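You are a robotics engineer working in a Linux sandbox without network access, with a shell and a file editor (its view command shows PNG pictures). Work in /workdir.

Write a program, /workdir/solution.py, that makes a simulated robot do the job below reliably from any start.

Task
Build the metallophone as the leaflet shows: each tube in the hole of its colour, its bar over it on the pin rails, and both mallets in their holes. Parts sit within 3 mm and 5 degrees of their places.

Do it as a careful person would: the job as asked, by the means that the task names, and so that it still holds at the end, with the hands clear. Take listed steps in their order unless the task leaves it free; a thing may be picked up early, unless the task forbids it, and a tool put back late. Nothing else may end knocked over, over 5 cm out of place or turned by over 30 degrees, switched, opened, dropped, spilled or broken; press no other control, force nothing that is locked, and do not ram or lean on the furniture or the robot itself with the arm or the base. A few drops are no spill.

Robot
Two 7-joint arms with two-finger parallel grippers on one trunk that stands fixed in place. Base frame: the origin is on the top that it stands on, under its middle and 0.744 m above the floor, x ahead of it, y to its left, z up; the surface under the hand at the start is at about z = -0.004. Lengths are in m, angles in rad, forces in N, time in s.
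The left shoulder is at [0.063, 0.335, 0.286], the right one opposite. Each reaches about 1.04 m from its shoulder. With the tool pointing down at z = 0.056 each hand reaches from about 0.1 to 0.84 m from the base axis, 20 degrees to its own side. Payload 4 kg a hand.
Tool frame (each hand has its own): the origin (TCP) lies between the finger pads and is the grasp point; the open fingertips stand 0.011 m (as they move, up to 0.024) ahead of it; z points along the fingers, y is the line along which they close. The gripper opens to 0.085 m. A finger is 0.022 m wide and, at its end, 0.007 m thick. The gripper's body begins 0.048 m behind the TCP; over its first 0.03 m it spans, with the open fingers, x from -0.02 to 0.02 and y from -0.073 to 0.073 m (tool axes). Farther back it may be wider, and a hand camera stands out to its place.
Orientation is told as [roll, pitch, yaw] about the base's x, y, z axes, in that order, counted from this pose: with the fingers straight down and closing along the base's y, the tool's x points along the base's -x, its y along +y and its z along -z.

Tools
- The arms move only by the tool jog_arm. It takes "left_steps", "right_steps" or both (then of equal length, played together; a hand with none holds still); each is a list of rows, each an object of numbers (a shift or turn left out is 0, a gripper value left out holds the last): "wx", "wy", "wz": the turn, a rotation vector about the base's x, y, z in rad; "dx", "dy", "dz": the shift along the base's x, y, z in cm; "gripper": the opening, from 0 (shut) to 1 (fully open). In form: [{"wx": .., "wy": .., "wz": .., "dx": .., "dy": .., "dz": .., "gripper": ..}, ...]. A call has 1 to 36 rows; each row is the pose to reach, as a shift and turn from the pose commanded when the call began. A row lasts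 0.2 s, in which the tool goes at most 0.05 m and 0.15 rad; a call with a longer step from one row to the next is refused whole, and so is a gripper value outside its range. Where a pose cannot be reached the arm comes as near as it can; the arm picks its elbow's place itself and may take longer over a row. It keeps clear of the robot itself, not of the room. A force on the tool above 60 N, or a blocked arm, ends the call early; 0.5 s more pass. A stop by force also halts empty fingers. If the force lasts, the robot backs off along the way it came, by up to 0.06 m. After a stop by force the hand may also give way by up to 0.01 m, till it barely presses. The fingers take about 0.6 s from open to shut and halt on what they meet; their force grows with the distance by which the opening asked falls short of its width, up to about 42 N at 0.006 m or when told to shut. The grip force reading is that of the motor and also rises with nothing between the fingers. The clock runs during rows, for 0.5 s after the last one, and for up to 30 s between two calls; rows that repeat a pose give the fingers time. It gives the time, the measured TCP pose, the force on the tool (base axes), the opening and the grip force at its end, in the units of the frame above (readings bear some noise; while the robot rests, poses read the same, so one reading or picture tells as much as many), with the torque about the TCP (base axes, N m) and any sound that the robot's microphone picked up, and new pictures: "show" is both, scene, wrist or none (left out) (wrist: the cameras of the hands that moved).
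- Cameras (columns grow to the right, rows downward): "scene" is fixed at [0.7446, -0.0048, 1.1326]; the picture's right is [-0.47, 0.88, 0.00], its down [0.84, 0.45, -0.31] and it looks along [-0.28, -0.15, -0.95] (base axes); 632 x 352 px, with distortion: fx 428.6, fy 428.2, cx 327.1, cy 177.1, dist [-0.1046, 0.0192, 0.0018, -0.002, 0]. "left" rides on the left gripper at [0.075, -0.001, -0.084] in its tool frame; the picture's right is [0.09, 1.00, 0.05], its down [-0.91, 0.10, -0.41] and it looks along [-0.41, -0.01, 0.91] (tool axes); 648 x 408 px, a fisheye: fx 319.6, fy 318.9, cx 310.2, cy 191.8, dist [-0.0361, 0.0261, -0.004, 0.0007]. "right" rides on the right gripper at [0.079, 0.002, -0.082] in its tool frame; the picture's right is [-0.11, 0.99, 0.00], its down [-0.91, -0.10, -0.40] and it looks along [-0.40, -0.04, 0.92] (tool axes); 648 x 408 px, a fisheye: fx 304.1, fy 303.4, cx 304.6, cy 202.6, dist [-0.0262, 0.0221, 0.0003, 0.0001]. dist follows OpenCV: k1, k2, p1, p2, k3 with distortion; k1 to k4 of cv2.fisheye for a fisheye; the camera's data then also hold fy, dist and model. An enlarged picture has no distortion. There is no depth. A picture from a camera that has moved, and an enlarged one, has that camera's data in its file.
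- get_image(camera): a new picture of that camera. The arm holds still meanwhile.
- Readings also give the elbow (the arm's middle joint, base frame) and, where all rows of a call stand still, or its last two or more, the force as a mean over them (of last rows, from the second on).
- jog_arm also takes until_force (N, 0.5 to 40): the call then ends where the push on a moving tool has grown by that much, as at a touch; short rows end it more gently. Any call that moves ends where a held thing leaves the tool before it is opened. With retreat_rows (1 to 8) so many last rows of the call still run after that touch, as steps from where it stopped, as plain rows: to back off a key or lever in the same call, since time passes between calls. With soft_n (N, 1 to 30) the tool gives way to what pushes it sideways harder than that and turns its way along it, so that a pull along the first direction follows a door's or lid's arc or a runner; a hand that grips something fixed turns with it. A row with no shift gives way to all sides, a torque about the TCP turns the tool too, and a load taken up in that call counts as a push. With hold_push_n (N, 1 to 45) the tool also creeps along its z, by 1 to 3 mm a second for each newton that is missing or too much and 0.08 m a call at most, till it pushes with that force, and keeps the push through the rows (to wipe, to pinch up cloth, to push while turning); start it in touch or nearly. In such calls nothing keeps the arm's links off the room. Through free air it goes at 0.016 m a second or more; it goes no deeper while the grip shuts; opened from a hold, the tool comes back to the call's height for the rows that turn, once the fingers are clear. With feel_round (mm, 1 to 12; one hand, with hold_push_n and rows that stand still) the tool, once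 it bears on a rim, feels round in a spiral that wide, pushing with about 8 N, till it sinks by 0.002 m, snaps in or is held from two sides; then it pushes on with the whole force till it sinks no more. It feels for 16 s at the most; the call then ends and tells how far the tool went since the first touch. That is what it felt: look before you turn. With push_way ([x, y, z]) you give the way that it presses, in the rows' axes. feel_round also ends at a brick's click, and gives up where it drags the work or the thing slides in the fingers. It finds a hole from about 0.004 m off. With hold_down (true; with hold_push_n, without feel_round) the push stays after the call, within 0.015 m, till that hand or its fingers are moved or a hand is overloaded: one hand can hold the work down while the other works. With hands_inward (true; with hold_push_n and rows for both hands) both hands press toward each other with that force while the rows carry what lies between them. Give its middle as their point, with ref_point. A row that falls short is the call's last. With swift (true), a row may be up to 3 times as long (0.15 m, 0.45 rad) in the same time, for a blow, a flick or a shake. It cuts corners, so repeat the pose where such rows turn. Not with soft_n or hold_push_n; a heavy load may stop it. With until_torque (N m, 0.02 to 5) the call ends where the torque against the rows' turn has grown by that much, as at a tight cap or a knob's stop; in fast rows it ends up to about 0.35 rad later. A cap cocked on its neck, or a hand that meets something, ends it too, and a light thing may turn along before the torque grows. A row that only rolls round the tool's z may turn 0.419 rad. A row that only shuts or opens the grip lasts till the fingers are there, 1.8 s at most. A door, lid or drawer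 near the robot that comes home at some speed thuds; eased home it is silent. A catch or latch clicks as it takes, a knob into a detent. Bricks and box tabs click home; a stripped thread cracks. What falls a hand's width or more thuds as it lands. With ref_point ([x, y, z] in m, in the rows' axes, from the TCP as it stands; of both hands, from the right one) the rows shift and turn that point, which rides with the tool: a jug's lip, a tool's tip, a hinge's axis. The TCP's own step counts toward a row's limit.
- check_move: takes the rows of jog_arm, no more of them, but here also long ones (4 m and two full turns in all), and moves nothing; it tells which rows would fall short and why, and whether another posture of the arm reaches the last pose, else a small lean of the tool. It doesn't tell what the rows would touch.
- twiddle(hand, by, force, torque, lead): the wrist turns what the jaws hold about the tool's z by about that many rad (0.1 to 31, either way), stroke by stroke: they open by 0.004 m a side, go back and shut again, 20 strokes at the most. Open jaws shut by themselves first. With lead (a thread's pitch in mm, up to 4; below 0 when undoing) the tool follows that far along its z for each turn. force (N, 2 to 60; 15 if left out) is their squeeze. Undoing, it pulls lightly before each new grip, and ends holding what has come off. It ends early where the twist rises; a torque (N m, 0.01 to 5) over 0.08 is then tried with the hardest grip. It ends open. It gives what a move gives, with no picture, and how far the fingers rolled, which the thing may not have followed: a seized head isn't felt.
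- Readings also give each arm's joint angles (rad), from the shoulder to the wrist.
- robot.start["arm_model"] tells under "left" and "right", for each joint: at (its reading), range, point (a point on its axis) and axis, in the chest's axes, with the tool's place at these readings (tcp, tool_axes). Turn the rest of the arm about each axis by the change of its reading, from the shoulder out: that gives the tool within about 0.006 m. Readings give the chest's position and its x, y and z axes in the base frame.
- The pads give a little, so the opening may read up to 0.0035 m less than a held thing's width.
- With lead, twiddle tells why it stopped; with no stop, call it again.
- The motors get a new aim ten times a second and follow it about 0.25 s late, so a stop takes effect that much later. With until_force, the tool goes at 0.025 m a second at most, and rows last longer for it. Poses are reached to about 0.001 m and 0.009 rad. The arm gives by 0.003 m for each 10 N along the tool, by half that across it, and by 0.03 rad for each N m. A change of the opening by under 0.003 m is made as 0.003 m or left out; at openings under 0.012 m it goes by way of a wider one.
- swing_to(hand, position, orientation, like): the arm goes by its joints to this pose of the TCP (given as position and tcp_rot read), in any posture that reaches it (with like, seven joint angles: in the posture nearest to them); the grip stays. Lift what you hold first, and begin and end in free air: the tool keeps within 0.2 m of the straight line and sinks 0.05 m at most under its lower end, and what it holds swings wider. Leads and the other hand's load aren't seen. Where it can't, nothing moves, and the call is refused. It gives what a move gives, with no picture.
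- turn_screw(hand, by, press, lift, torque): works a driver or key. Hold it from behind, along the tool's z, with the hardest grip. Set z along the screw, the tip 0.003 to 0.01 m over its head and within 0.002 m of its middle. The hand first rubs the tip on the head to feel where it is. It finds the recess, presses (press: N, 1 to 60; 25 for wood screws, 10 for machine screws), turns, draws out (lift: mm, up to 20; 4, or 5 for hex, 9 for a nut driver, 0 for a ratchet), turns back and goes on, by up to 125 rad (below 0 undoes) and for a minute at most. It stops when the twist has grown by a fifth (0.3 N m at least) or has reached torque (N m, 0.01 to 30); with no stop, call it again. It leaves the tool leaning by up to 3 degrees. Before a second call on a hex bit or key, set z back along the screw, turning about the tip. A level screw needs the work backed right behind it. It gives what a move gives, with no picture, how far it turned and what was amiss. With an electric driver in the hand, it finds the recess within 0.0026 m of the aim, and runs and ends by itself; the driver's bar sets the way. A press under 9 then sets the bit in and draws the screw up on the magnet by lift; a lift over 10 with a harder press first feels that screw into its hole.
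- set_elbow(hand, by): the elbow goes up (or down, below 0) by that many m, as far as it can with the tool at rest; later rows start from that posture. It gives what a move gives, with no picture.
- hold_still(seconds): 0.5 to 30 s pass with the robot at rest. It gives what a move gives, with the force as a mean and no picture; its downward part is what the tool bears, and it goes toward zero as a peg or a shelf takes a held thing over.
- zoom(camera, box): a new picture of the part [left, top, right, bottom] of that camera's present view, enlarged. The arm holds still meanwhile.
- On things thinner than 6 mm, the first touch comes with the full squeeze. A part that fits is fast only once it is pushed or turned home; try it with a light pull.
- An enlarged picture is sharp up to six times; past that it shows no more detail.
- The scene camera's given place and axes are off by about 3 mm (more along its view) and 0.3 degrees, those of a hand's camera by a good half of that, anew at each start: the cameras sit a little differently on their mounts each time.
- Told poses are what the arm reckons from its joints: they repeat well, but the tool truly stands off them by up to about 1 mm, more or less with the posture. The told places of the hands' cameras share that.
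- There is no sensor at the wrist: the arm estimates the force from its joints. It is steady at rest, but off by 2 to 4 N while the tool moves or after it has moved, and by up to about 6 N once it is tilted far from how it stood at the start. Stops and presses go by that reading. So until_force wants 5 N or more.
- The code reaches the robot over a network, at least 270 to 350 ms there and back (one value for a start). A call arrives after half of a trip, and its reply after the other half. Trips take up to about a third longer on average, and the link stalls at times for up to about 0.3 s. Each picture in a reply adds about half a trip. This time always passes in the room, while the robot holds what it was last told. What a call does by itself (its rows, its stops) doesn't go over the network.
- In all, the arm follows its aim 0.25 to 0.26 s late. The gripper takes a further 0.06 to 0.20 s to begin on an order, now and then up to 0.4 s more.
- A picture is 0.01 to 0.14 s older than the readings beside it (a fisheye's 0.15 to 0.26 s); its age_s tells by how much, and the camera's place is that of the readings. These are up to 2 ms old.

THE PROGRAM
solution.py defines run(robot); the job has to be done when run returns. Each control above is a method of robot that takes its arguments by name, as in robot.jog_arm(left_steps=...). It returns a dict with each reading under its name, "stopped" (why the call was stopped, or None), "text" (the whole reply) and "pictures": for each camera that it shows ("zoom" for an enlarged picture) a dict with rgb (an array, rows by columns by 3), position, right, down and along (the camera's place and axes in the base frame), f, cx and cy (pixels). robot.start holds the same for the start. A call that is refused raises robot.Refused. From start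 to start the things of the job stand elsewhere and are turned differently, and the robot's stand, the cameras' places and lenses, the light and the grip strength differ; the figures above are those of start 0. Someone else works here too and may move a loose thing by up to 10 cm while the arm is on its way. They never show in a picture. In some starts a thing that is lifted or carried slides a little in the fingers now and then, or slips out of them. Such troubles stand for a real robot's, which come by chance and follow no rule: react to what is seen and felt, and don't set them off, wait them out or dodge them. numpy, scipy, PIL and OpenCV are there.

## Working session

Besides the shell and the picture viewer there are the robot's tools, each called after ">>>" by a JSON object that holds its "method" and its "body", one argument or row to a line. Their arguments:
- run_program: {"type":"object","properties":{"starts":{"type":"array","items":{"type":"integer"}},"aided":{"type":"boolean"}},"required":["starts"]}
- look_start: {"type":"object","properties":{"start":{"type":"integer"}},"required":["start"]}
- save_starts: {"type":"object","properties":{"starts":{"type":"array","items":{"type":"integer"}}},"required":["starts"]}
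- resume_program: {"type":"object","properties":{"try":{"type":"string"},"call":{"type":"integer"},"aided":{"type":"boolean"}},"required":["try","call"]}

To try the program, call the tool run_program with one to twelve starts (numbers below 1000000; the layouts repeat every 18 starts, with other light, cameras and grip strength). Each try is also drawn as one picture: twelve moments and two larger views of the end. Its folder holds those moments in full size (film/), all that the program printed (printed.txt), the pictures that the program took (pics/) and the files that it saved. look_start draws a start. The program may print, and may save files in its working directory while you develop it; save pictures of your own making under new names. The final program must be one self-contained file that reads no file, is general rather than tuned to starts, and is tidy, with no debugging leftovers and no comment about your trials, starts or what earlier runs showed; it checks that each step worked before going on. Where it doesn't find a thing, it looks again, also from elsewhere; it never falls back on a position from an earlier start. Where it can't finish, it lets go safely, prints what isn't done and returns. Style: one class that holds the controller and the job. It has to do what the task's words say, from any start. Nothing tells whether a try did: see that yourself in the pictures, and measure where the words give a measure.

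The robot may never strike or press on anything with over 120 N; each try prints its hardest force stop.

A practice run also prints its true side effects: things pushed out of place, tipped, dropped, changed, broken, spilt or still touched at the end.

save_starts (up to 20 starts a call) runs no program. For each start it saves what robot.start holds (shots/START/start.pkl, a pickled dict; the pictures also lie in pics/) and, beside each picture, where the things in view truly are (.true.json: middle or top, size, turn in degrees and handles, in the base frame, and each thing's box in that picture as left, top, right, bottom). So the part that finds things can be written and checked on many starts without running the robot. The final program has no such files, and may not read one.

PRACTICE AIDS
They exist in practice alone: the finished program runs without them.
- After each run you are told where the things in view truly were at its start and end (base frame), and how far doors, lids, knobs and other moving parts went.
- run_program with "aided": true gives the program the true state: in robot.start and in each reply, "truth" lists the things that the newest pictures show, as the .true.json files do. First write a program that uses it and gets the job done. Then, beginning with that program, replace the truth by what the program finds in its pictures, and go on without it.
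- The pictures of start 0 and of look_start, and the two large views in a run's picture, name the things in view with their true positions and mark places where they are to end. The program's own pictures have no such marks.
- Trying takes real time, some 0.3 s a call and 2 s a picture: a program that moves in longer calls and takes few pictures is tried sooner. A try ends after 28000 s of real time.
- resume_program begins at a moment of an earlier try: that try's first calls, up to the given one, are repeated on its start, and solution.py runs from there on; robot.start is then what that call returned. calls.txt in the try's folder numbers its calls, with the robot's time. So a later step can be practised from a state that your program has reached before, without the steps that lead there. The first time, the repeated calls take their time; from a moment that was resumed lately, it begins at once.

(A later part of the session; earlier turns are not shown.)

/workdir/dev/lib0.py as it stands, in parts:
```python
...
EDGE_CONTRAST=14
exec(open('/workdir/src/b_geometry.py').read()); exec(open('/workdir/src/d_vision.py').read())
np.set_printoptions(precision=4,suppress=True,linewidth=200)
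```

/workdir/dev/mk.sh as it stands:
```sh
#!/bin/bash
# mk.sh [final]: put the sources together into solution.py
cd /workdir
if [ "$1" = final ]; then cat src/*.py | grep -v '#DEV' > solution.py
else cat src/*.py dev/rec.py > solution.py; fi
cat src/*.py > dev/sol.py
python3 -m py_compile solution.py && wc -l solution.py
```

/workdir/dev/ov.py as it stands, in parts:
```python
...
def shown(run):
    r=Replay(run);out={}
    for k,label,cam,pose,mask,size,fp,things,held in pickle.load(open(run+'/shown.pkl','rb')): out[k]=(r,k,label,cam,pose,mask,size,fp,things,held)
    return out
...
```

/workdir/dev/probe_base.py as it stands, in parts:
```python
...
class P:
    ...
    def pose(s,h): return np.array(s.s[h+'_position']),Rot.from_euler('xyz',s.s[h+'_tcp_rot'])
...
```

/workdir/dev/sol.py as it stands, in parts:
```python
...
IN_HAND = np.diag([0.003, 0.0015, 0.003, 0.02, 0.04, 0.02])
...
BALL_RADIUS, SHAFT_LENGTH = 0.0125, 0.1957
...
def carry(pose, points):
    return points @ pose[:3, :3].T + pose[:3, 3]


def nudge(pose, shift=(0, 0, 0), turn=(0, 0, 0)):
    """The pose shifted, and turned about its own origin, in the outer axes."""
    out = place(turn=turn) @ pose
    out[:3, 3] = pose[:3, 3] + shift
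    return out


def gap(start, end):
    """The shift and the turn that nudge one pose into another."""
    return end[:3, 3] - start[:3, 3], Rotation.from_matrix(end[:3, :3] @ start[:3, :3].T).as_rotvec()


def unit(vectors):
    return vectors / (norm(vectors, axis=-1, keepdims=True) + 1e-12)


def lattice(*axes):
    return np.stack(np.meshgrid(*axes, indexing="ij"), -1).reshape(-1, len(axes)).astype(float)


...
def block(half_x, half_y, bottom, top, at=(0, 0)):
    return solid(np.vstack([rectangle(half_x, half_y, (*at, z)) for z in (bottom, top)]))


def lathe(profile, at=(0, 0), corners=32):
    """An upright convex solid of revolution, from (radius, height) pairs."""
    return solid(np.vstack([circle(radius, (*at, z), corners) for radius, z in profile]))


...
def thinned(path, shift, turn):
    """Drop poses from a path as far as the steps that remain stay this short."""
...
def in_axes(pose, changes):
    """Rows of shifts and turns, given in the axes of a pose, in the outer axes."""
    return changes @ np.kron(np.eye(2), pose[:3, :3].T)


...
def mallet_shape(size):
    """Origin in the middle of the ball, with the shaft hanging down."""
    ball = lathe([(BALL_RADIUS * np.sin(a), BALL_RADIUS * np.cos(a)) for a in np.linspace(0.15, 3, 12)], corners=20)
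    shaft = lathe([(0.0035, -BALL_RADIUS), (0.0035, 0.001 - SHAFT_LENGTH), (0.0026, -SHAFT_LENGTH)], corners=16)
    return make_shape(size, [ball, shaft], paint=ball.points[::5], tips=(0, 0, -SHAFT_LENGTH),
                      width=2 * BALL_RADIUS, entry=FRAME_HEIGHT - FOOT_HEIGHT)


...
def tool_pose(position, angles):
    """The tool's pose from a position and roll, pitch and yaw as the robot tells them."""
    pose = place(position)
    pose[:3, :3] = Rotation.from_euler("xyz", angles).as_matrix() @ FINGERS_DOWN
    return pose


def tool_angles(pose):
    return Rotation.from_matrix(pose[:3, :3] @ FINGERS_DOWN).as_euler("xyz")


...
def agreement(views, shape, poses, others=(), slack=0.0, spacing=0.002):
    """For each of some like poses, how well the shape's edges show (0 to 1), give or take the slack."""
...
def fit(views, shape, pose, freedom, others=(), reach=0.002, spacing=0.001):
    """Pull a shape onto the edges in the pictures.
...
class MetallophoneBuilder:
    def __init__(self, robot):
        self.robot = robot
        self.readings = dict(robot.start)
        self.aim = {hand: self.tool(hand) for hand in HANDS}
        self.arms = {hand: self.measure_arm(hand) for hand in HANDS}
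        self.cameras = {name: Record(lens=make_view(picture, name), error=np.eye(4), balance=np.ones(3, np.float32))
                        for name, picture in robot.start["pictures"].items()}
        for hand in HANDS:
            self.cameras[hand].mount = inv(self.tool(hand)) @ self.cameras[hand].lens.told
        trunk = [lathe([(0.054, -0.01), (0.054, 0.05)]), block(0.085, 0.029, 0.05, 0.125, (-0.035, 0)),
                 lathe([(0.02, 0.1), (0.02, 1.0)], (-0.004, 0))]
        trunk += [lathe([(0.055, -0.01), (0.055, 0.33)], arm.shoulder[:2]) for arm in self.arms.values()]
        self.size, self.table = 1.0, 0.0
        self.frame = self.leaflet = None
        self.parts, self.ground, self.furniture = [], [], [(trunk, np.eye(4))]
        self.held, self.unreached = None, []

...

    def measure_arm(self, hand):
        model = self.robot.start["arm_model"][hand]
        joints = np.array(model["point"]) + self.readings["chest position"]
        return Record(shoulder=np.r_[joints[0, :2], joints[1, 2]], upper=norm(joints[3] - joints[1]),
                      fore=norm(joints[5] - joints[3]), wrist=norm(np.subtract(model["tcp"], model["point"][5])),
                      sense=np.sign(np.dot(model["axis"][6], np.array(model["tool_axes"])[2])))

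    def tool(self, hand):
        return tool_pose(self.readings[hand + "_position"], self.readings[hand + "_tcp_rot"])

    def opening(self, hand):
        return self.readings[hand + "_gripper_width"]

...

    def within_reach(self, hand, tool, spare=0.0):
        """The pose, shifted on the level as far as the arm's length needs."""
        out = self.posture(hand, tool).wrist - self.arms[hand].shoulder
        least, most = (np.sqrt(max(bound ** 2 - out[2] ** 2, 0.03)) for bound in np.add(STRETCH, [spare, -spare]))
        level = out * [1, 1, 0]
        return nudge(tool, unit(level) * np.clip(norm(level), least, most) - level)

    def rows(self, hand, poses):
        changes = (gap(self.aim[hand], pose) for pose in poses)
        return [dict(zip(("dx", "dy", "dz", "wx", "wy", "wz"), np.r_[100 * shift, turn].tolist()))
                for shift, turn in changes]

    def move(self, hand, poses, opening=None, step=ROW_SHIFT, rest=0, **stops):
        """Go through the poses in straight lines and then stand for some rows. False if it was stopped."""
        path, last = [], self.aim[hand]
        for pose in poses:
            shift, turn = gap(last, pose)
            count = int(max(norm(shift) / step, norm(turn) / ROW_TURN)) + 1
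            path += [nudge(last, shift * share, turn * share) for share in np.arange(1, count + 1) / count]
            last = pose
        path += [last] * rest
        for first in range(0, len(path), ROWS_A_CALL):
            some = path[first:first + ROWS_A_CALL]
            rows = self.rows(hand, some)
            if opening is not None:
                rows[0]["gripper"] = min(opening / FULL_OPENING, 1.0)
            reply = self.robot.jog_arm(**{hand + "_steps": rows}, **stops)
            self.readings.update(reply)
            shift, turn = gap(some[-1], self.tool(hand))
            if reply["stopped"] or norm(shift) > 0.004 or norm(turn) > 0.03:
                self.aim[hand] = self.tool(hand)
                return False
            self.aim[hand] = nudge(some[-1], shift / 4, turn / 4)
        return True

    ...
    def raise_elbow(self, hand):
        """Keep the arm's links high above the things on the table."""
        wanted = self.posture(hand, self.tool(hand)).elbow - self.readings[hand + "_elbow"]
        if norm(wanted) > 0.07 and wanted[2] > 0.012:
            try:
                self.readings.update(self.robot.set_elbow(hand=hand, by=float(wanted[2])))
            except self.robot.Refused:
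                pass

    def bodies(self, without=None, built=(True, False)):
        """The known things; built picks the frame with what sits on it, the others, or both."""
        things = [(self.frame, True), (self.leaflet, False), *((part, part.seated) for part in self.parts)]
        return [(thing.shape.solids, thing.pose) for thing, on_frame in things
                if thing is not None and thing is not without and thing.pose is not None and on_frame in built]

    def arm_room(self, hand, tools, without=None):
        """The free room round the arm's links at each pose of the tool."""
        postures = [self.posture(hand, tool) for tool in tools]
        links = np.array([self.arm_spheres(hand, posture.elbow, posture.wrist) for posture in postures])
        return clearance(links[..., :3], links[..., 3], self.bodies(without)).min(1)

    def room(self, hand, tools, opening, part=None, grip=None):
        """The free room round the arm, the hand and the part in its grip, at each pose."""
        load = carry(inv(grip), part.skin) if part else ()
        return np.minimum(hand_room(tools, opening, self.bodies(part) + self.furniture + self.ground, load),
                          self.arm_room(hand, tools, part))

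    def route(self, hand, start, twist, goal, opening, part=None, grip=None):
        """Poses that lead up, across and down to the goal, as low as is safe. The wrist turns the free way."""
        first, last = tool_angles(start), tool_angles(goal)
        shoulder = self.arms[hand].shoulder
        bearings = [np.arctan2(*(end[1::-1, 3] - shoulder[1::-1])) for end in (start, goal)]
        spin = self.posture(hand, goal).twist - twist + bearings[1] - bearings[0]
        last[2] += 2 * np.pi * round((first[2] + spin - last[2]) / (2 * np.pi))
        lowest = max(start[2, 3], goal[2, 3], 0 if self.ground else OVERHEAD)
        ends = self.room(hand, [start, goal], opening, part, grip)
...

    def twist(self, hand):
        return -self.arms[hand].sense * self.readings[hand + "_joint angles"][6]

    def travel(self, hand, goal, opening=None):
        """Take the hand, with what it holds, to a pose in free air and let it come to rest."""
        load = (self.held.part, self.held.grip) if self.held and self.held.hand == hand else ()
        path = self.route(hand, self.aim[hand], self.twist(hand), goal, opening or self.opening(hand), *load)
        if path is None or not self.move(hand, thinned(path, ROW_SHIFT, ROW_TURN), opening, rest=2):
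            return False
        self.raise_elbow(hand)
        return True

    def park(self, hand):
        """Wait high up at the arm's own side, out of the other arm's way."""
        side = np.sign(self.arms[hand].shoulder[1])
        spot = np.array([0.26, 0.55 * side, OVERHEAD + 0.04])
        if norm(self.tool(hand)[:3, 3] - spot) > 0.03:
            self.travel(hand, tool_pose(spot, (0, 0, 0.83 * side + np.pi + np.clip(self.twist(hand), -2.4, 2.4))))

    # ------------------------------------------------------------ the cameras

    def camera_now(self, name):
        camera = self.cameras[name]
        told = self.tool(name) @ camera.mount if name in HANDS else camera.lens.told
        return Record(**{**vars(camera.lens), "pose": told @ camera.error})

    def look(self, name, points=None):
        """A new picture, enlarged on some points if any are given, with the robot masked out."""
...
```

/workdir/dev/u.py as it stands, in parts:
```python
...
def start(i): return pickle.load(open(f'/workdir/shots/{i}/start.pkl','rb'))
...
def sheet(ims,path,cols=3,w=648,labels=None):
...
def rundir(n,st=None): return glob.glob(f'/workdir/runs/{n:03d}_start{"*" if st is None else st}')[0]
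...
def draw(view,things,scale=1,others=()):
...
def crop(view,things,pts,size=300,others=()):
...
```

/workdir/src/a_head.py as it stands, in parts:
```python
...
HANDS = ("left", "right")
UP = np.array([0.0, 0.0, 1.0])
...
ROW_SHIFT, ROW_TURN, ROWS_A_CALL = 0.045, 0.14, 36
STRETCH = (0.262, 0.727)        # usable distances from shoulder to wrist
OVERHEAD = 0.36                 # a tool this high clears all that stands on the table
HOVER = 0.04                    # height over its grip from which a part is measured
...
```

```bash
cd /workdir; python3 - <<'E'
import re
s=open('src/f_arms.py').read()
a=s.index('    def measure_arm'); b=s.index('    def tool(self')
s=s[:a]+'''    def ask(self, control, **arguments):
        """Use one of the robot's controls and keep its readings. Gives the reply, or None if it was refused."""
        try:
            reply = getattr(self.robot, control)(**arguments)
        except self.robot.Refused:
            return None
        self.readings.update(reply)
        return reply

    def measure_arm(self, hand):
        model = self.robot.start["arm_model"][hand]
        joints = np.array(model["point"]) + self.readings["chest position"]
        return Record(shoulder=np.r_[joints[0, :2], joints[1, 2]], upper=norm(joints[3] - joints[1]),
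                      fore=norm(joints[5] - joints[3]), wrist=norm(np.subtract(model["tcp"], model["point"][5])),
                      first_sense=np.sign(model["axis"][0][2]),
                      last_sense=-np.sign(np.dot(model["axis"][6], model["tool_axes"][2])))

'''+s[b:]
a=s.index('    def within_reach'); b=s.index('    def rows(')
s=s[:a]+'''    def twist(self, hand):
        return self.arms[hand].last_sense * self.readings[hand + "_joint angles"][6]

    def within_reach(self, hand, tool, spare=0.0):
        """The pose, shifted on the level as far as the arm's length and its wrist's bend need."""
        arm = self.arms[hand]
        out = tool[:3, 3] - arm.wrist * tool[:3, 2] - arm.shoulder
        level, height = out * [1, 1, 0], out[2]
        least, most = (side_of(bound, height) for bound in np.add(STRETCH, [spare, -spare]))
        slope = np.sin(BEND - np.arccos(tool[:3, 2] @ unit(level)) - 0.05)
        climb = arm.fore * min(slope, height / (arm.upper + arm.fore))
        most = min(most, side_of(arm.fore, climb) + side_of(arm.upper, height - climb))
        return nudge(tool, unit(level) * np.clip(norm(level), max(least, 0.17), most) - level)

'''+s[b:]
s=s.replace('''            reply = self.robot.jog_arm(**{hand + "_steps": rows}, **stops)
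            self.readings.update(reply)
            shift, turn = gap(some[-1], self.tool(hand))
            if reply["stopped"] or''','''            reply = self.ask("jog_arm", **{hand + "_steps": rows}, **stops)
            shift, turn = gap(some[-1], self.tool(hand))
            if not reply or reply["stopped"] or''')
s=s.replace('''            try:
                self.readings.update(self.robot.set_elbow(hand=hand, by=float(wanted[2])))
            except self.robot.Refused:
                pass
''','''            self.ask("set_elbow", hand=hand, by=float(wanted[2]))

    def swing(self, hand, goal):
        """Go to a pose by the joints, into the posture in which all links lie in one upright plane."""
        arm, posture = self.arms[hand], self.posture(hand, goal)
        out = unit((posture.wrist - arm.shoulder) * [1, 1, 0])
        upper, fore = unit(posture.elbow - arm.shoulder), unit(posture.wrist - posture.elbow)
        joints = np.array([arm.first_sense * bearing(out), np.arcsin(upper @ out), 0, np.arccos(upper @ fore), 0,
                           posture.bend, arm.last_sense * posture.twist])
        if abs(joints - self.readings[hand + "_joint angles"]).max() > 0.4:
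            self.ask("swing_to", hand=hand, position=goal[:3, 3].tolist(), orientation=tool_angles(goal).tolist(),
                     like=joints.tolist())
            self.aim[hand] = self.tool(hand)
''')
s=s.replace("self.bodies(without)).min(1)","self.bodies(without) + [self.pole]).min(1)")
s=s.replace('''        trunk = [lathe([(0.054, -0.01), (0.054, 0.05)]), block(0.085, 0.029, 0.05, 0.125, (-0.035, 0)),
                 lathe([(0.02, 0.1), (0.02, 1.0)], (-0.004, 0))]
''','''        self.pole = [lathe([(0.03, 0.1), (0.03, 1.0)], (-0.004, 0))], np.eye(4)
        trunk = [lathe([(0.054, -0.01), (0.054, 0.05)]), block(0.085, 0.029, 0.05, 0.125, (-0.035, 0))]
''').replace("[(trunk, np.eye(4))]","[(trunk, np.eye(4)), self.pole]")
a=s.index('    def route('); b=s.index('    # ------------------------------------------------------------ the cameras')
s=s[:a]+'''    def sweep(self, hand, start, twist, goal):
        """Places on the level, and angles, that lead the tool round its shoulder. The wrist turns the free way.

        Close to the shoulder the tool mainly goes in or out, for a turn there would wind up the arm.
        """
        first, last = tool_angles(start), tool_angles(goal)
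        outs = np.array([start, goal])[:, :2, 3] - self.arms[hand].shoulder[:2]
        radii, (begin, end) = norm(outs, axis=1), bearing(outs)
        spin = self.posture(hand, goal).twist - twist + end - begin
        last[2] += 2 * np.pi * round((first[2] + spin - last[2]) / (2 * np.pi))
        count = int(max((np.ptp(radii) + abs(end - begin) * 0.7) / 0.02, norm(last - first) / 0.065)) + 2
        angles = np.linspace(begin, end, count)
        berth = np.minimum(radii[0] + 0.5 * abs(angles - begin), radii[1] + 0.5 * abs(angles - end))
        radii = np.maximum(np.linspace(*radii, count), np.minimum(berth, BERTH))
        places = self.arms[hand].shoulder[:2] + np.c_[np.cos(angles), np.sin(angles)] * radii[:, None]
        return list(zip(places, np.linspace(first, last, count)))

    def route(self, hand, start, twist, goal, opening, part=None, grip=None):
        """Poses that lead up, across and down to the goal, as low as is safe; None if there is no such way."""
        across, best = self.sweep(hand, start, twist, goal), None
        lowest = max(start[2, 3], goal[2, 3], 0 if self.ground else OVERHEAD)
        ends = self.room(hand, [start, goal], opening, part, grip)
        for height in np.arange(lowest, max(lowest, OVERHEAD) + 0.13, 0.03):
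            climbs = [[nudge(end, UP * rise) for rise in np.arange(0, height - end[2, 3], 0.02)] for end in (start, goal)]
            path = climbs[0] + [tool_pose((*at, height), angles) for at, angles in across] + climbs[1][::-1]
            path = [start, *(self.within_reach(hand, pose) for pose in path[1:-1]), goal]
            places = np.array(path)[:, :3, 3]
            wanted = np.min([np.full(len(path), 0.015), *(free - 0.002 + 0.05 * norm(places - at, axis=1)
                                                          for free, at in zip(ends, places[[0, -1]]))], 0)
            spare = (self.room(hand, path, opening, part, grip) - wanted).min()
            if best is None or spare > best[0] + 0.001 or spare >= 0:
                best = spare, path
            if spare >= 0:
                break
        return best[1] if best[0] > -0.008 else None

    def reaches(self, hand, path):
        """Whether the robot, by its own word, can follow these poses."""
        some = path[::-(len(path) // ROWS_A_CALL + 1)][::-1]
        reply = self.ask("check_move", **{hand + "_steps": self.rows(hand, some)})
        if reply and "every row is in reach" not in reply["text"]: print('   !! check', reply["text"][:400])#DEV
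        return not reply or "every row is in reach" in reply["text"]

    def travel(self, hand, goal, opening=None, onward=()):
        """Take the hand, with what it holds, to a pose in free air from which it can reach some onward poses."""
        load = (self.held.part, self.held.grip) if self.held and self.held.hand == hand else ()
        path = self.route(hand, self.aim[hand], self.twist(hand), goal, opening or self.opening(hand), *load)
        if not path: print('   !! no route')#DEV
        path = path and thinned(path, ROW_SHIFT, ROW_TURN)
        if not (path and self.reaches(hand, [*path, *onward]) and self.move(hand, path, opening, rest=2)):
            return False
        self.raise_elbow(hand)
        return True

    def park(self, hand):
        """Wait high up at the arm's own side, out of the other arm's way. Gives whether the hand got there."""
        shoulder = self.arms[hand].shoulder
        aside = 0.55 * np.sign(shoulder[1])
        spot = shoulder * [1, 1, 0] + [BERTH * np.cos(aside), BERTH * np.sin(aside), OVERHEAD + 0.04]
        goal = tool_pose(spot, (0, 0, aside + np.pi + np.clip(self.twist(hand), -2.4, 2.4)))
        if norm(self.tool(hand)[:3, 3] - spot) > 0.03:
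            if not self.travel(hand, goal):
                self.move(hand, [self.within_reach(hand, nudge(self.aim[hand], UP * rise))
                                 for rise in np.linspace(0, spot[2] - self.aim[hand][2, 3], 10)])
            if self.tool(hand)[2, 3] > OVERHEAD:
                self.swing(hand, goal)
        return norm(self.tool(hand)[:3, 3] - spot) < 0.03

'''+s[b:]
open('src/f_arms.py','w').write(s)
s=open('src/a_head.py').read()
s=s.replace('''OVERHEAD = 0.36''','''BEND = 2.0                      # usable bend of the wrist
BERTH = 0.39                    # distance that a travelling tool keeps from its shoulder
OVERHEAD = 0.36''')
open('src/a_head.py','w').write(s)
s=open('src/b_geometry.py').read()
s=s.replace('''def lattice(''','''def bearing(vectors):
    return np.arctan2(vectors[..., 1], vectors[..., 0])


def side_of(hypotenuse, other_side):
    return np.sqrt(max(hypotenuse ** 2 - other_side ** 2, 0))


def lattice(''')
open('src/b_geometry.py','w').write(s)
E
dev/mk.sh; cat dev/sol.py > solution.py; cat >> solution.py <<'E'

def run(robot):
    b=MetallophoneBuilder(robot)
    for h in HANDS:
        print(h,b.park(h),b.readings[h+'_joint angles'],b.readings['clock'])
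    rng=np.random.default_rng(int(robot.start['left_position'][0]*1e4))
    h='right'
    def err(w):
        s,t=gap(w,b.tool(h)); return np.r_[s*1000,t*1000]
    import pickle; out=[]
    for rep in range(4):
      for strat in range(5):
        az=rng.uniform(-0.3,0.9); r=rng.uniform(.35,.55)
        sh=b.arms[h].shoulder; rad=np.array([np.cos(az),np.sin(az),0]); tan=np.cross(UP,rad)
        w=tool_pose(sh*[1,1,0]+rad*r+UP*.33,(0,0,az+np.pi+rng.uniform(-2,2)))
        ok=b.travel(h,nudge(w,UP*.009+rng.normal(0,.001,3)))
        print(ok,b.readings[h+'_joint angles'])
        E=[]
        for it in range(5):
            s,t=gap(b.tool(h),w)
            g=0.5 if strat==1 and it else 1
            aim=nudge(b.aim[h],s*g,t*g)
            if strat<2: b.move(h,[aim],step=.004,rest=1)
            elif strat==2: b.move(h,[nudge(aim,UP*.005+tan*.003,UP*.01),aim],step=.007,rest=2)
            elif strat==3: b.move(h,[nudge(aim,(UP+tan*.8+rad*.3)*k) for k in (.004,-.002,.0013,-.0007)]+[aim],rest=1)
            else: b.move(h,[aim],step=.004,rest=6)
            e=err(w);E.append(np.r_[e[:3]@rad,e[:3]@tan,e[2],e[3:]@rad,e[3:]@tan,e[5]])
        b.ask('hold_still',seconds=2)
        e=err(w);E.append(np.r_[e[:3]@rad,e[:3]@tan,e[2],e[3:]@rad,e[3:]@tan,e[5]])
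        b.move(h,[nudge(b.aim[h],-UP*.005)],step=.004,until_force=14)
        e=err(w);E.append(np.r_[e[:3]@rad,e[:3]@tan,e[2]+5,e[3:]@rad,e[3:]@tan,e[5]])
        out.append((strat,np.array(E)))
    pickle.dump(out,open('fine.pkl','wb'))
    print(b.park(h),b.readings[h+'_joint angles'])
E
cat dev/rec.py >> solution.py; python3 -m py_compile solution.py
```

```text
1298 solution.py
```

>>> {"method": "run_program", "body": {
  "starts": [0,9]
}}

```text
start 0: the program ran to its end; ended at 363 s after 189 calls; force stops 0; side effects: none; picture: runs/009_start0/film.png
truly, at the start (base frame, m): red resonator tube middle [0.521, -0.355, 0.037], turned 132.0 degrees; red tone bar middle [0.139, 0.148, 0.011], turned -147.0 degrees; orange resonator tube middle [0.072, 0.057, 0.032], turned 102.0 degrees; orange tone bar middle [0.292, 0.245, 0.011], turned -150.0 degrees; yellow resonator tube middle [0.601, -0.414, 0.028], turned 108.0 degrees; yellow tone bar middle [0.731, -0.352, 0.011], turned -120.0 degrees; green resonator tube middle [0.559, -0.311, 0.026], turned 99.0 degrees; green tone bar middle [0.774, -0.309, 0.011], turned 55.0 degrees; teal resonator tube middle [0.137, -0.118, 0.023], turned 106.0 degrees; teal tone bar middle [0.192, 0.177, 0.011], turned -153.0 degrees; blue resonator tube middle [0.142, 0.019, 0.02], turned 104.0 degrees; blue tone bar middle [0.246, 0.211, 0.011], turned -163.0 degrees; purple resonator tube middle [0.195, -0.054, 0.017], turned 119.0 degrees; purple tone bar middle [0.816, -0.261, 0.011], turned 36.0 degrees; pink resonator tube middle [0.666, -0.508, 0.016], turned 125.0 degrees; pink tone bar middle [0.692, -0.394, 0.011], turned 49.0 degrees
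truly, at the end (base frame, m): red resonator tube middle [0.521, -0.355, 0.037], turned 132.0 degrees; red tone bar middle [0.139, 0.148, 0.011], turned -147.0 degrees; orange resonator tube middle [0.072, 0.057, 0.032], turned 102.0 degrees; orange tone bar middle [0.292, 0.245, 0.011], turned -150.0 degrees; yellow resonator tube middle [0.601, -0.414, 0.028], turned 108.0 degrees; yellow tone bar middle [0.731, -0.352, 0.011], turned -120.0 degrees; green resonator tube middle [0.559, -0.311, 0.026], turned 99.0 degrees; green tone bar middle [0.774, -0.309, 0.011], turned 55.0 degrees; teal resonator tube middle [0.137, -0.118, 0.023], turned 106.0 degrees; teal tone bar middle [0.192, 0.177, 0.011], turned -153.0 degrees; blue resonator tube middle [0.142, 0.019, 0.02], turned 104.0 degrees; blue tone bar middle [0.246, 0.211, 0.011], turned -163.0 degrees; purple resonator tube middle [0.195, -0.054, 0.017], turned 119.0 degrees; purple tone bar middle [0.816, -0.261, 0.011], turned 36.0 degrees; pink resonator tube middle [0.666, -0.508, 0.016], turned 125.0 degrees; pink tone bar middle [0.692, -0.394, 0.011], turned 49.0 degrees

start 9: the program ran to its end; ended at 369 s after 189 calls; force stops 0; side effects: none; picture: runs/009_start9/film.png
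truly, at the start (base frame, m): red resonator tube middle [0.116, -0.051, 0.041], turned 109.0 degrees; red tone bar middle [0.328, 0.151, 0.013], turned -147.0 degrees; orange resonator tube middle [0.105, 0.085, 0.036], turned 100.0 degrees; orange tone bar middle [0.649, -0.469, 0.013], turned 21.0 degrees; yellow resonator tube middle [0.529, -0.661, 0.032], turned 88.0 degrees; yellow tone bar middle [0.189, 0.059, 0.013], turned 34.0 degrees; green resonator tube middle [0.06, -0.062, 0.03], turned 125.0 degrees; green tone bar middle [0.708, -0.458, 0.013], turned 23.0 degrees; teal resonator tube middle [0.469, -0.603, 0.027], turned 106.0 degrees; teal tone bar middle [0.277, 0.115, 0.013], turned -139.0 degrees; blue resonator tube middle [0.395, -0.553, 0.024], turned 84.0 degrees; blue tone bar middle [0.237, 0.086, 0.013], turned -145.0 degrees; purple resonator tube middle [0.253, -0.039, 0.021], turned 107.0 degrees; purple tone bar middle [0.595, -0.491, 0.013], turned 17.0 degrees; pink resonator tube middle [0.468, -0.501, 0.02], turned 125.0 degrees; pink tone bar middle [0.539, -0.5, 0.013], turned -153.0 degrees
truly, at the end (base frame, m): red resonator tube middle [0.116, -0.051, 0.041], turned 109.0 degrees; red tone bar middle [0.328, 0.151, 0.013], turned -147.0 degrees; orange resonator tube middle [0.105, 0.085, 0.036], turned 100.0 degrees; orange tone bar middle [0.649, -0.469, 0.013], turned 21.0 degrees; yellow resonator tube middle [0.529, -0.661, 0.032], turned 88.0 degrees; yellow tone bar middle [0.189, 0.059, 0.013], turned 34.0 degrees; green resonator tube middle [0.06, -0.062, 0.03], turned 125.0 degrees; green tone bar middle [0.708, -0.458, 0.013], turned 23.0 degrees; teal resonator tube middle [0.469, -0.603, 0.027],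 turned 106.0 degrees; teal tone bar middle [0.277, 0.115, 0.013], turned -139.0 degrees; blue resonator tube middle [0.395, -0.553, 0.024], turned 84.0 degrees; blue tone bar middle [0.237, 0.086, 0.013], turned -145.0 degrees; purple resonator tube middle [0.253, -0.039, 0.021], turned 107.0 degrees; purple tone bar middle [0.595, -0.491, 0.013], turned 17.0 degrees; pink resonator tube middle [0.468, -0.501, 0.02], turned 125.0 degrees; pink tone bar middle [0.539, -0.5, 0.013], turned -153.0 degrees
```

```bash
cd /workdir; grep -v '^ *$' runs/009_start9/printed.txt | cut -c1-250; python3 - <<'E'
import pickle,numpy as np
np.set_printoptions(precision=1,suppress=True,linewidth=200)
O=sum([pickle.load(open(f'runs/009_start{i}/fine.pkl','rb')) for i in (0,9)],[])
for s in range(5):
    A=np.array([e for k,e in O if k==s]); R=np.sqrt((A**2).mean(0))
    print('strat',s,'rad',R[:,0],'tan',R[:,1],'z',R[:,2],'rot',R[1:5,3:].mean(0))
for k,e in O[:5]: print(k,e[:,0],e[:,1],e[:,2],e[:,4])
E
grep -c swing runs/009_start9/calls.txt
```

```text
left True [-0.524, 0.18, 0.04, 1.36, -0.009, 1.6, 2.356] 7.3
right True [-0.564, 0.182, -0.01, 1.36, 0.0, 1.6, -2.396] 12.4
True [-0.138, 0.19, -0.609, 1.583, 0.113, 1.403, -0.932]
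True [0.094, 0.183, -0.499, 1.574, 0.091, 1.405, -1.857]
True [0.349, 0.318, -0.604, 1.435, 0.187, 1.449, 0.532]
True [0.304, 0.48, -0.476, 1.18, 0.213, 1.527, 0.422]
True [0.222, 0.321, -0.01, 1.361, 0.005, 1.463, -1.096]
True [0.265, 0.124, -0.4, 1.635, 0.052, 1.395, 0.475]
True [0.606, 0.517, -0.202, 1.073, 0.103, 1.564, -0.841]
True [0.517, 0.483, -0.023, 1.121, 0.01, 1.534, -1.335]
True [0.478, 0.475, -0.176, 1.14, 0.084, 1.531, -0.864]
True [0.269, 0.517, 0.157, 1.065, -0.079, 1.566, -1.67]
True [-0.089, 0.487, -0.372, 1.147, 0.173, 1.538, 0.681]
True [0.494, 0.251, -0.134, 1.468, 0.035, 1.426, -1.473]
True [0.276, 0.155, 0.065, 1.587, -0.014, 1.401, -1.662]
True [-0.316, 0.11, -0.042, 1.639, 0.0, 1.393, 1.424]
True [0.494, 0.459, -0.258, 1.178, 0.113, 1.518, 0.302]
True [-0.244, 0.323, -0.216, 1.374, 0.068, 1.452, 1.452]
True [0.276, 0.442, -0.211, 1.194, 0.087, 1.515, 0.468]
True [0.456, 0.553, 0.225, 1.014, -0.117, 1.585, -1.396]
True [0.199, 0.375, 0.07, 1.285, -0.026, 1.484, -0.396]
True [0.742, 0.403, -0.248, 1.258, 0.099, 1.491, -0.332]
True [-0.281, 0.175, 0.346, 1.374, -0.063, 1.599, -0.253]
real 234 cpu 1 calls 190
strat 0 rad [0.3 0.5 0.3 0.3 0.4 0.5 0.4] tan [0.4 0.5 0.3 0.4 0.5 0.4 0.4] z [0.4 0.6 0.3 0.3 0.5 0.5 0.4] rot [3.9 3.5 3.4]
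strat 1 rad [0.2 0.2 0.3 0.4 0.3 0.3 0.4] tan [0.4 0.5 0.3 0.4 0.4 0.3 0.3] z [0.3 0.2 0.2 0.2 0.2 0.2 0.2] rot [3.3 2.4 2.2]
strat 2 rad [0.5 0.3 0.3 0.2 0.3 0.3 0.5] tan [0.3 0.3 0.3 0.3 0.4 0.4 0.3] z [0.3 0.4 0.2 0.2 0.3 0.3 0.4] rot [3.  3.3 3.7]
strat 3 rad [0.3 0.2 0.3 0.3 0.4 0.4 0.5] tan [0.3 0.3 0.6 0.3 0.3 0.3 0.5] z [0.4 0.3 0.3 0.4 0.4 0.4 0.3] rot [4.  2.9 3.1]
strat 4 rad [0.6 0.4 0.2 0.2 0.5 0.5 0.6] tan [0.2 0.4 0.3 0.3 0.4 0.4 0.4] z [0.3 0.4 0.3 0.3 0.4 0.4 0.5] rot [3.  3.2 3.4]
0 [-0.2  1.  -0.3  0.1 -0.5 -0.6 -0.1] [ 0.2 -0.6  0.8 -0.5  0.7  0.7  0.3] [-0.2 -0.1  0.3  0.1  0.2  0.1 -0.2] [ 3.5 -5.2  3.5  3.5 -9.5 -7.7 -6.9]
1 [ 0.1  0.4  0.3 -0.2 -0.2 -0.2 -0.5] [-0.6  0.4  0.3 -0.  -0.  -0.  -0.1] [ 0.6 -0.4 -0.3  0.   0.1  0.1  0.1] [ 0.   0.  -1.5  0.  -1.5 -1.5  1.3]
2 [-0.1  0.4 -0.3  0.2 -0.1 -0.2 -0. ] [ 0.4 -0.4  0.2 -0.3  0.1  0.2  0.3] [ 0.5  0.2 -0.1  0.3 -0.4 -0.3 -0.5] [-4.   0.9  7.2 -0.  -3.1 -3.1 -3.1]
3 [ 0.3 -0.5  0.1  0.6 -0.7 -0.6 -0.8] [ 0.   0.3 -0.8  0.6  0.1  0.1  0.2] [ 0.7  0.2 -0.7  0.3  0.2  0.2 -0.4] [ 2.5 -0.3 -0.4 -2.4  3.2  3.2  5.2]
4 [ 0.6 -0.5 -0.2 -0.2  0.8  0.8 -0.2] [-0.4  0.7 -0.3 -0.3 -0.3 -0.3 -0.3] [ 0.5 -0.7  0.4  0.4 -0.4 -0.5 -0.5] [-4.5  4.5 -4.5  4.5 -4.5 -4.5 -4.5]
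2
```

```bash
cd /workdir/dev; python3 - <<'E'
from ov import *
ims=[];labs=[]
for st in (4,9):
    S=shown(rundir(8,st));seen=set()
    for k,e in S.items():
        if e[2]=='held' and 'mallet' in e[-1] :
            if (e[-1],0) in seen and (e[-1],1) in seen: continue
            seen.add((e[-1],int((e[-1],0) in seen)))
            b,v,l=load(e);p=b.P[e[-1]]
            ims.append(draw(v,[(p.shape,p.pose)]));labs.append(l)
sheet(ims,'../v/s.png',3,500,labs)
E
```

```text
(no output)
```

View /workdir/v/s.png

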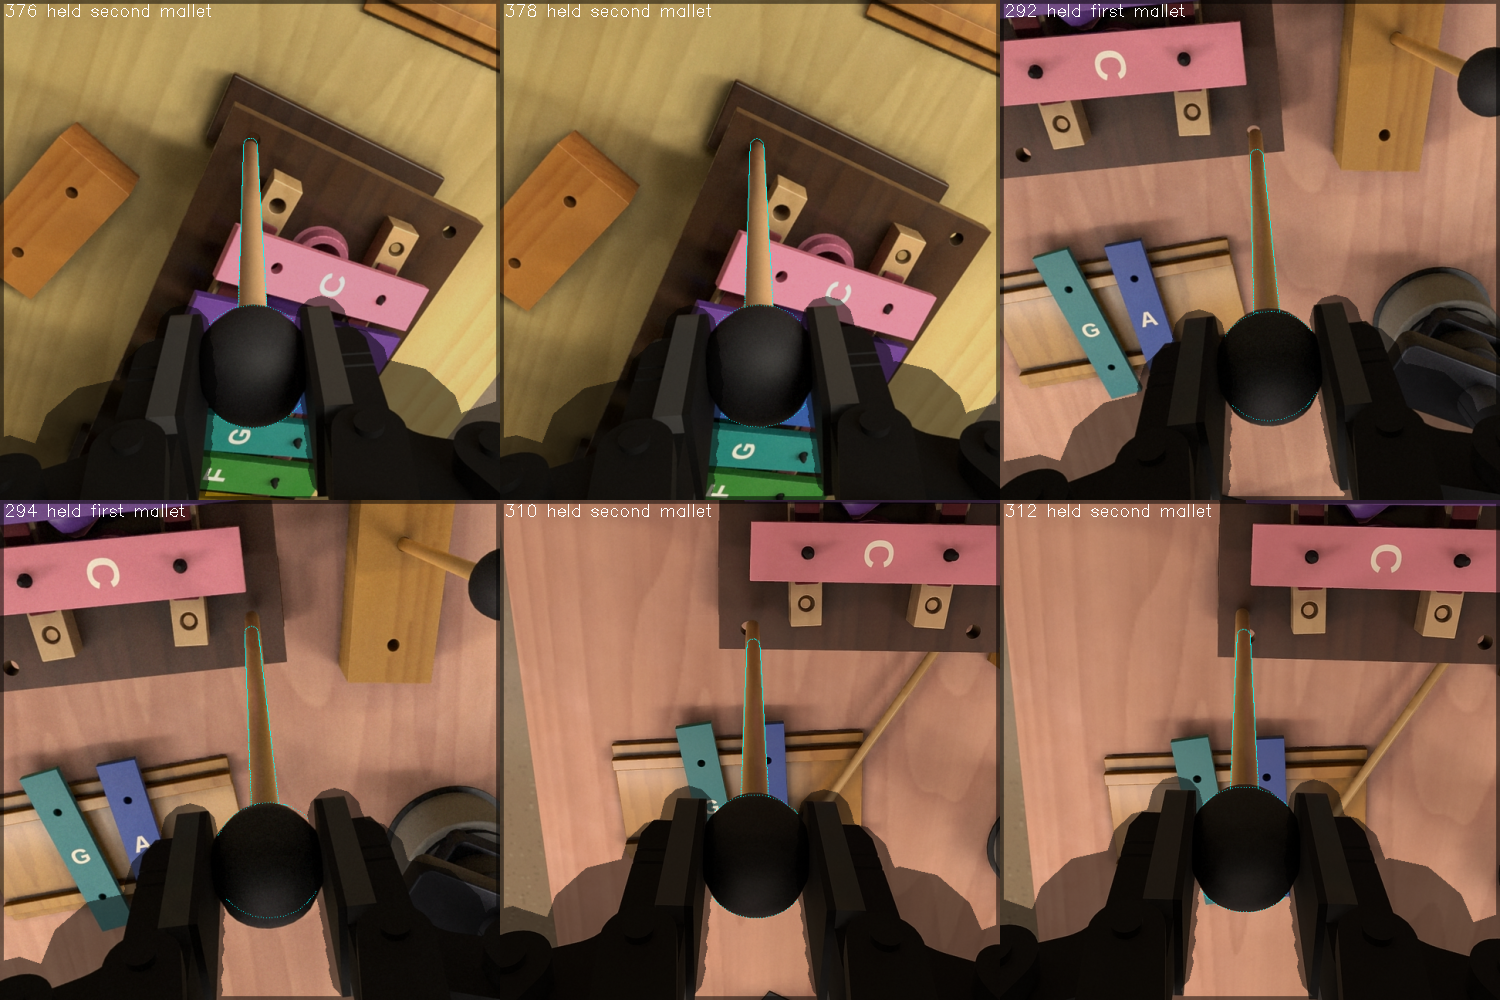

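```bash
cd /workdir/dev; cat > t12.py <<'E'
from ov import *
import sol
def cases(run,st):
    S=shown(rundir(run,st));ks=sorted(S)
    for a,c in zip(ks,ks[1:]):
        if S[a][2]=='pick' and S[c][2]=='held':
            name=S[c][-1];r=S[a][0]
            j=next(j for j in range(a,c) if r.log[j][0]=='jog_arm' and list(r.log[j][1].values())[0][0].get('gripper')==0)
            h=S[c][3];T=tool_pose(r.log[j][2][h+'_position'],r.log[j][2][h+'_tcp_rot'])
            yield name,S[a],S[c],inv(S[a][8][name][0])@T
if __name__=='__main__':
  for st in (4,9):
    for name,ea,ec,grip in cases(8,st):
        b,v,l=load(ec);p=b.P[name];tool=b.tool(v.camera);nom=tool@inv(grip)
        out=[]
        for R in ((.0125,.0128,.0131) if 'mallet' in name else (0,)):
            sol.BALL_RADIUS=R or .0125
            sh=mallet_shape(b.size) if R else p.shape
            if R: sh.drawn=sh.drawn[:1]
            q=fit([v],sh,nom,in_axes(tool,IN_HAND),reach=.0025)
            s,t=gap(nom,q)
            print(st,name,R,round(agreement([v],sh,[q])[0],2),(s@tool[:3,:3]*1000).round(1),(t@tool[:3,:3]*1000).round(0),np.arcsin(grip[2,:2]).round(2))
            if R:
                b2,v2,_=load(ea);q=fit([v2],sh,b2.P[name].pose,np.eye(6)[:3]*.01);print('     at pick dz',round((q[2,3]-b2.table-SHAFT_LENGTH*b.size)*1000,1),round((b2.P[name].pose[2,3]-b2.table-SHAFT_LENGTH*b.size)*1000,1))
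E
python3 t12.py
```

```text
4 red tube 0 0.81 [ 0.6 -0.4 -0.1] [ -5. -14.  -3.] [ 0.   -0.01]
4 orange tube 0 0.81 [ 0.3 -0.7 -0.8] [ -4. -17.   3.] [ 0. -0.]
4 green tube 0 0.86 [ 0.4 -0.2  0. ] [ -4. -18.  -1.] [-0. -0.]
4 teal tube 0 0.83 [ 0.2 -0.   0.1] [  0. -18.   1.] [0. 0.]
4 blue tube 0 0.85 [ 0.8 -0.5 -0.2] [ -8. -20.  -2.] [-0. -0.]
4 purple tube 0 0.72 [-0.2 -0.4  0.8] [  3. -30.  -3.] [-0.  0.]
4 pink tube 0 0.8 [ 0.3 -0.6 -0.3] [  7. -25.  -1.] [ 0. -0.]
4 first rail 0 0.3 [ 0.6 -0.2  0.5] [-1.  7. -2.] [0.   0.18]
4 second rail 0 0.72 [ 0.  -0.  -0.9] [ 1. -3.  0.] [-0. -0.]
4 red bar 0 0.88 [-0.3 -0.9 -0.1] [-1. -4. -0.] [-0.01 -0.  ]
4 orange bar 0 0.91 [ 0.1 -0.2  2.4] [-7. -1. -1.] [-0.  0.]
4 yellow bar 0 0.92 [0.2 0.6 0. ] [-3. -3.  0.] [0. 0.]
4 green bar 0 0.7 [0.1 0.2 1.9] [  1. -26.  -4.] [ 0. -0.]
4 teal bar 0 0.95 [ 0.5 -0.1 -0. ] [-3. -3.  1.] [-0. -0.]
4 blue bar 0 0.74 [0.2 0.4 3. ] [ -2. -34.  -7.] [-0. -0.]
4 purple bar 0 0.94 [ 0.4 -0.4  0. ] [-2. -6.  0.] [ 0. -0.]
4 pink bar 0 0.91 [-0.3 -0.3  0.1] [ -3. -11.   2.] [0. 0.]
4 second mallet 0.0125 0.77 [ 1.6 -0.1 -1.7] [  2. -41.  -3.] [0. 0.]
     at pick dz 0.0 1.4
4 second mallet 0.0128 0.79 [ 0.  -0.2  0.5] [  2. -44.  -3.] [0. 0.]
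     at pick dz -3.4 1.4
4 second mallet 0.0131 0.71 [-1.5 -0.2  2.6] [ -0. -38.  -0.] [0. 0.]
     at pick dz -6.9 1.4
9 red tube 0 0.82 [ 1.1 -0.2 -0.2] [ -2. -18.  -1.] [ 0. -0.]
9 orange tube 0 0.86 [ 0.1 -0.3 -0.1] [ -5. -18.  -2.] [0. 0.]
9 blue tube 0 0.82 [-0.   0.4 -0.2] [  6. -24.   2.] [0. 0.]
9 purple tube 0 0.79 [-0.3  0.   0.8] [ -0. -25.   1.] [0. 0.]
9 pink tube 0 0.84 [-0.  -0.   0.5] [ -1. -25.   0.] [0. 0.]
9 first rail 0 0.68 [-0.4 -0.5 -0.7] [-0. -3.  4.] [ 0. -0.]
9 second rail 0 0.24 [-0.7  0.   2.8] [  8. -38.  -5.] [ 0.   -0.26]
9 red bar 0 0.88 [-0.4  0.6  0.1] [-4. -3. -0.] [-0. -0.]
9 orange bar 0 0.91 [ 0.5  0.  -0.1] [-4. -1. -1.] [-0. -0.]
9 yellow bar 0 0.95 [ 1.   0.1 -0.2] [-1. -1. -1.] [ 0. -0.]
9 purple bar 0 0.92 [0.3 0.6 0.5] [-2. -5. -0.] [0. 0.]
9 pink bar 0 0.88 [-0.3  0.8  0.5] [-2. -5.  0.] [-0.  0.]
9 first mallet 0.0125 0.78 [ 2.3 -0.3 -2.3] [-1.  8.  1.] [-0. -0.]
     at pick dz -1.6 0.4
9 first mallet 0.0128 0.82 [ 0.6 -0.5 -0.1] [-2.  9.  1.] [-0. -0.]
     at pick dz -5.0 0.4
9 first mallet 0.0131 0.81 [-1.3 -0.5  2.2] [ 0. 10. -0.] [-0. -0.]
     at pick dz -8.4 0.4
9 second mallet 0.0125 0.71 [ 3.  -0.1 -3.1] [-2.  5.  4.] [-0. -0.]
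     at pick dz -1.1 -0.6
9 second mallet 0.0128 0.7 [ 1.4 -0.  -0.9] [1. 4. 1.] [-0. -0.]
     at pick dz -4.4 -0.6
9 second mallet 0.0131 0.71 [-0.3  0.1  1.3] [1. 2. 1.] [-0. -0.]
     at pick dz -7.9 -0.6
```

```bash
cd /workdir/dev; python3 - <<'E'
from t12 import *
ims=[];labs=[]
for st,names in ((4,('red tube','pink tube','second mallet')),(9,('blue tube','second mallet'))):
    for name,ea,ec,grip in cases(8,st):
        if name not in names: continue
        b,v,l=load(ec);p=b.P[name];tool=b.tool(v.camera);nom=tool@inv(grip)
        pts=p.shape.solids[0].points if 'mallet' in name else p.skin
        ims.append(crop(v,[(p.shape,nom)],carry(nom,pts),400));labs.append(l)
        if name in('red tube','second mallet'):
            b,v,l=load(ea);p=b.P[name]
            ims.append(crop(v,[(p.shape,p.pose)],carry(p.pose,pts),400));labs.append(l)
sheet(ims,'../v/s.png',4,400,labs)
E
```

```text
(no output)
```

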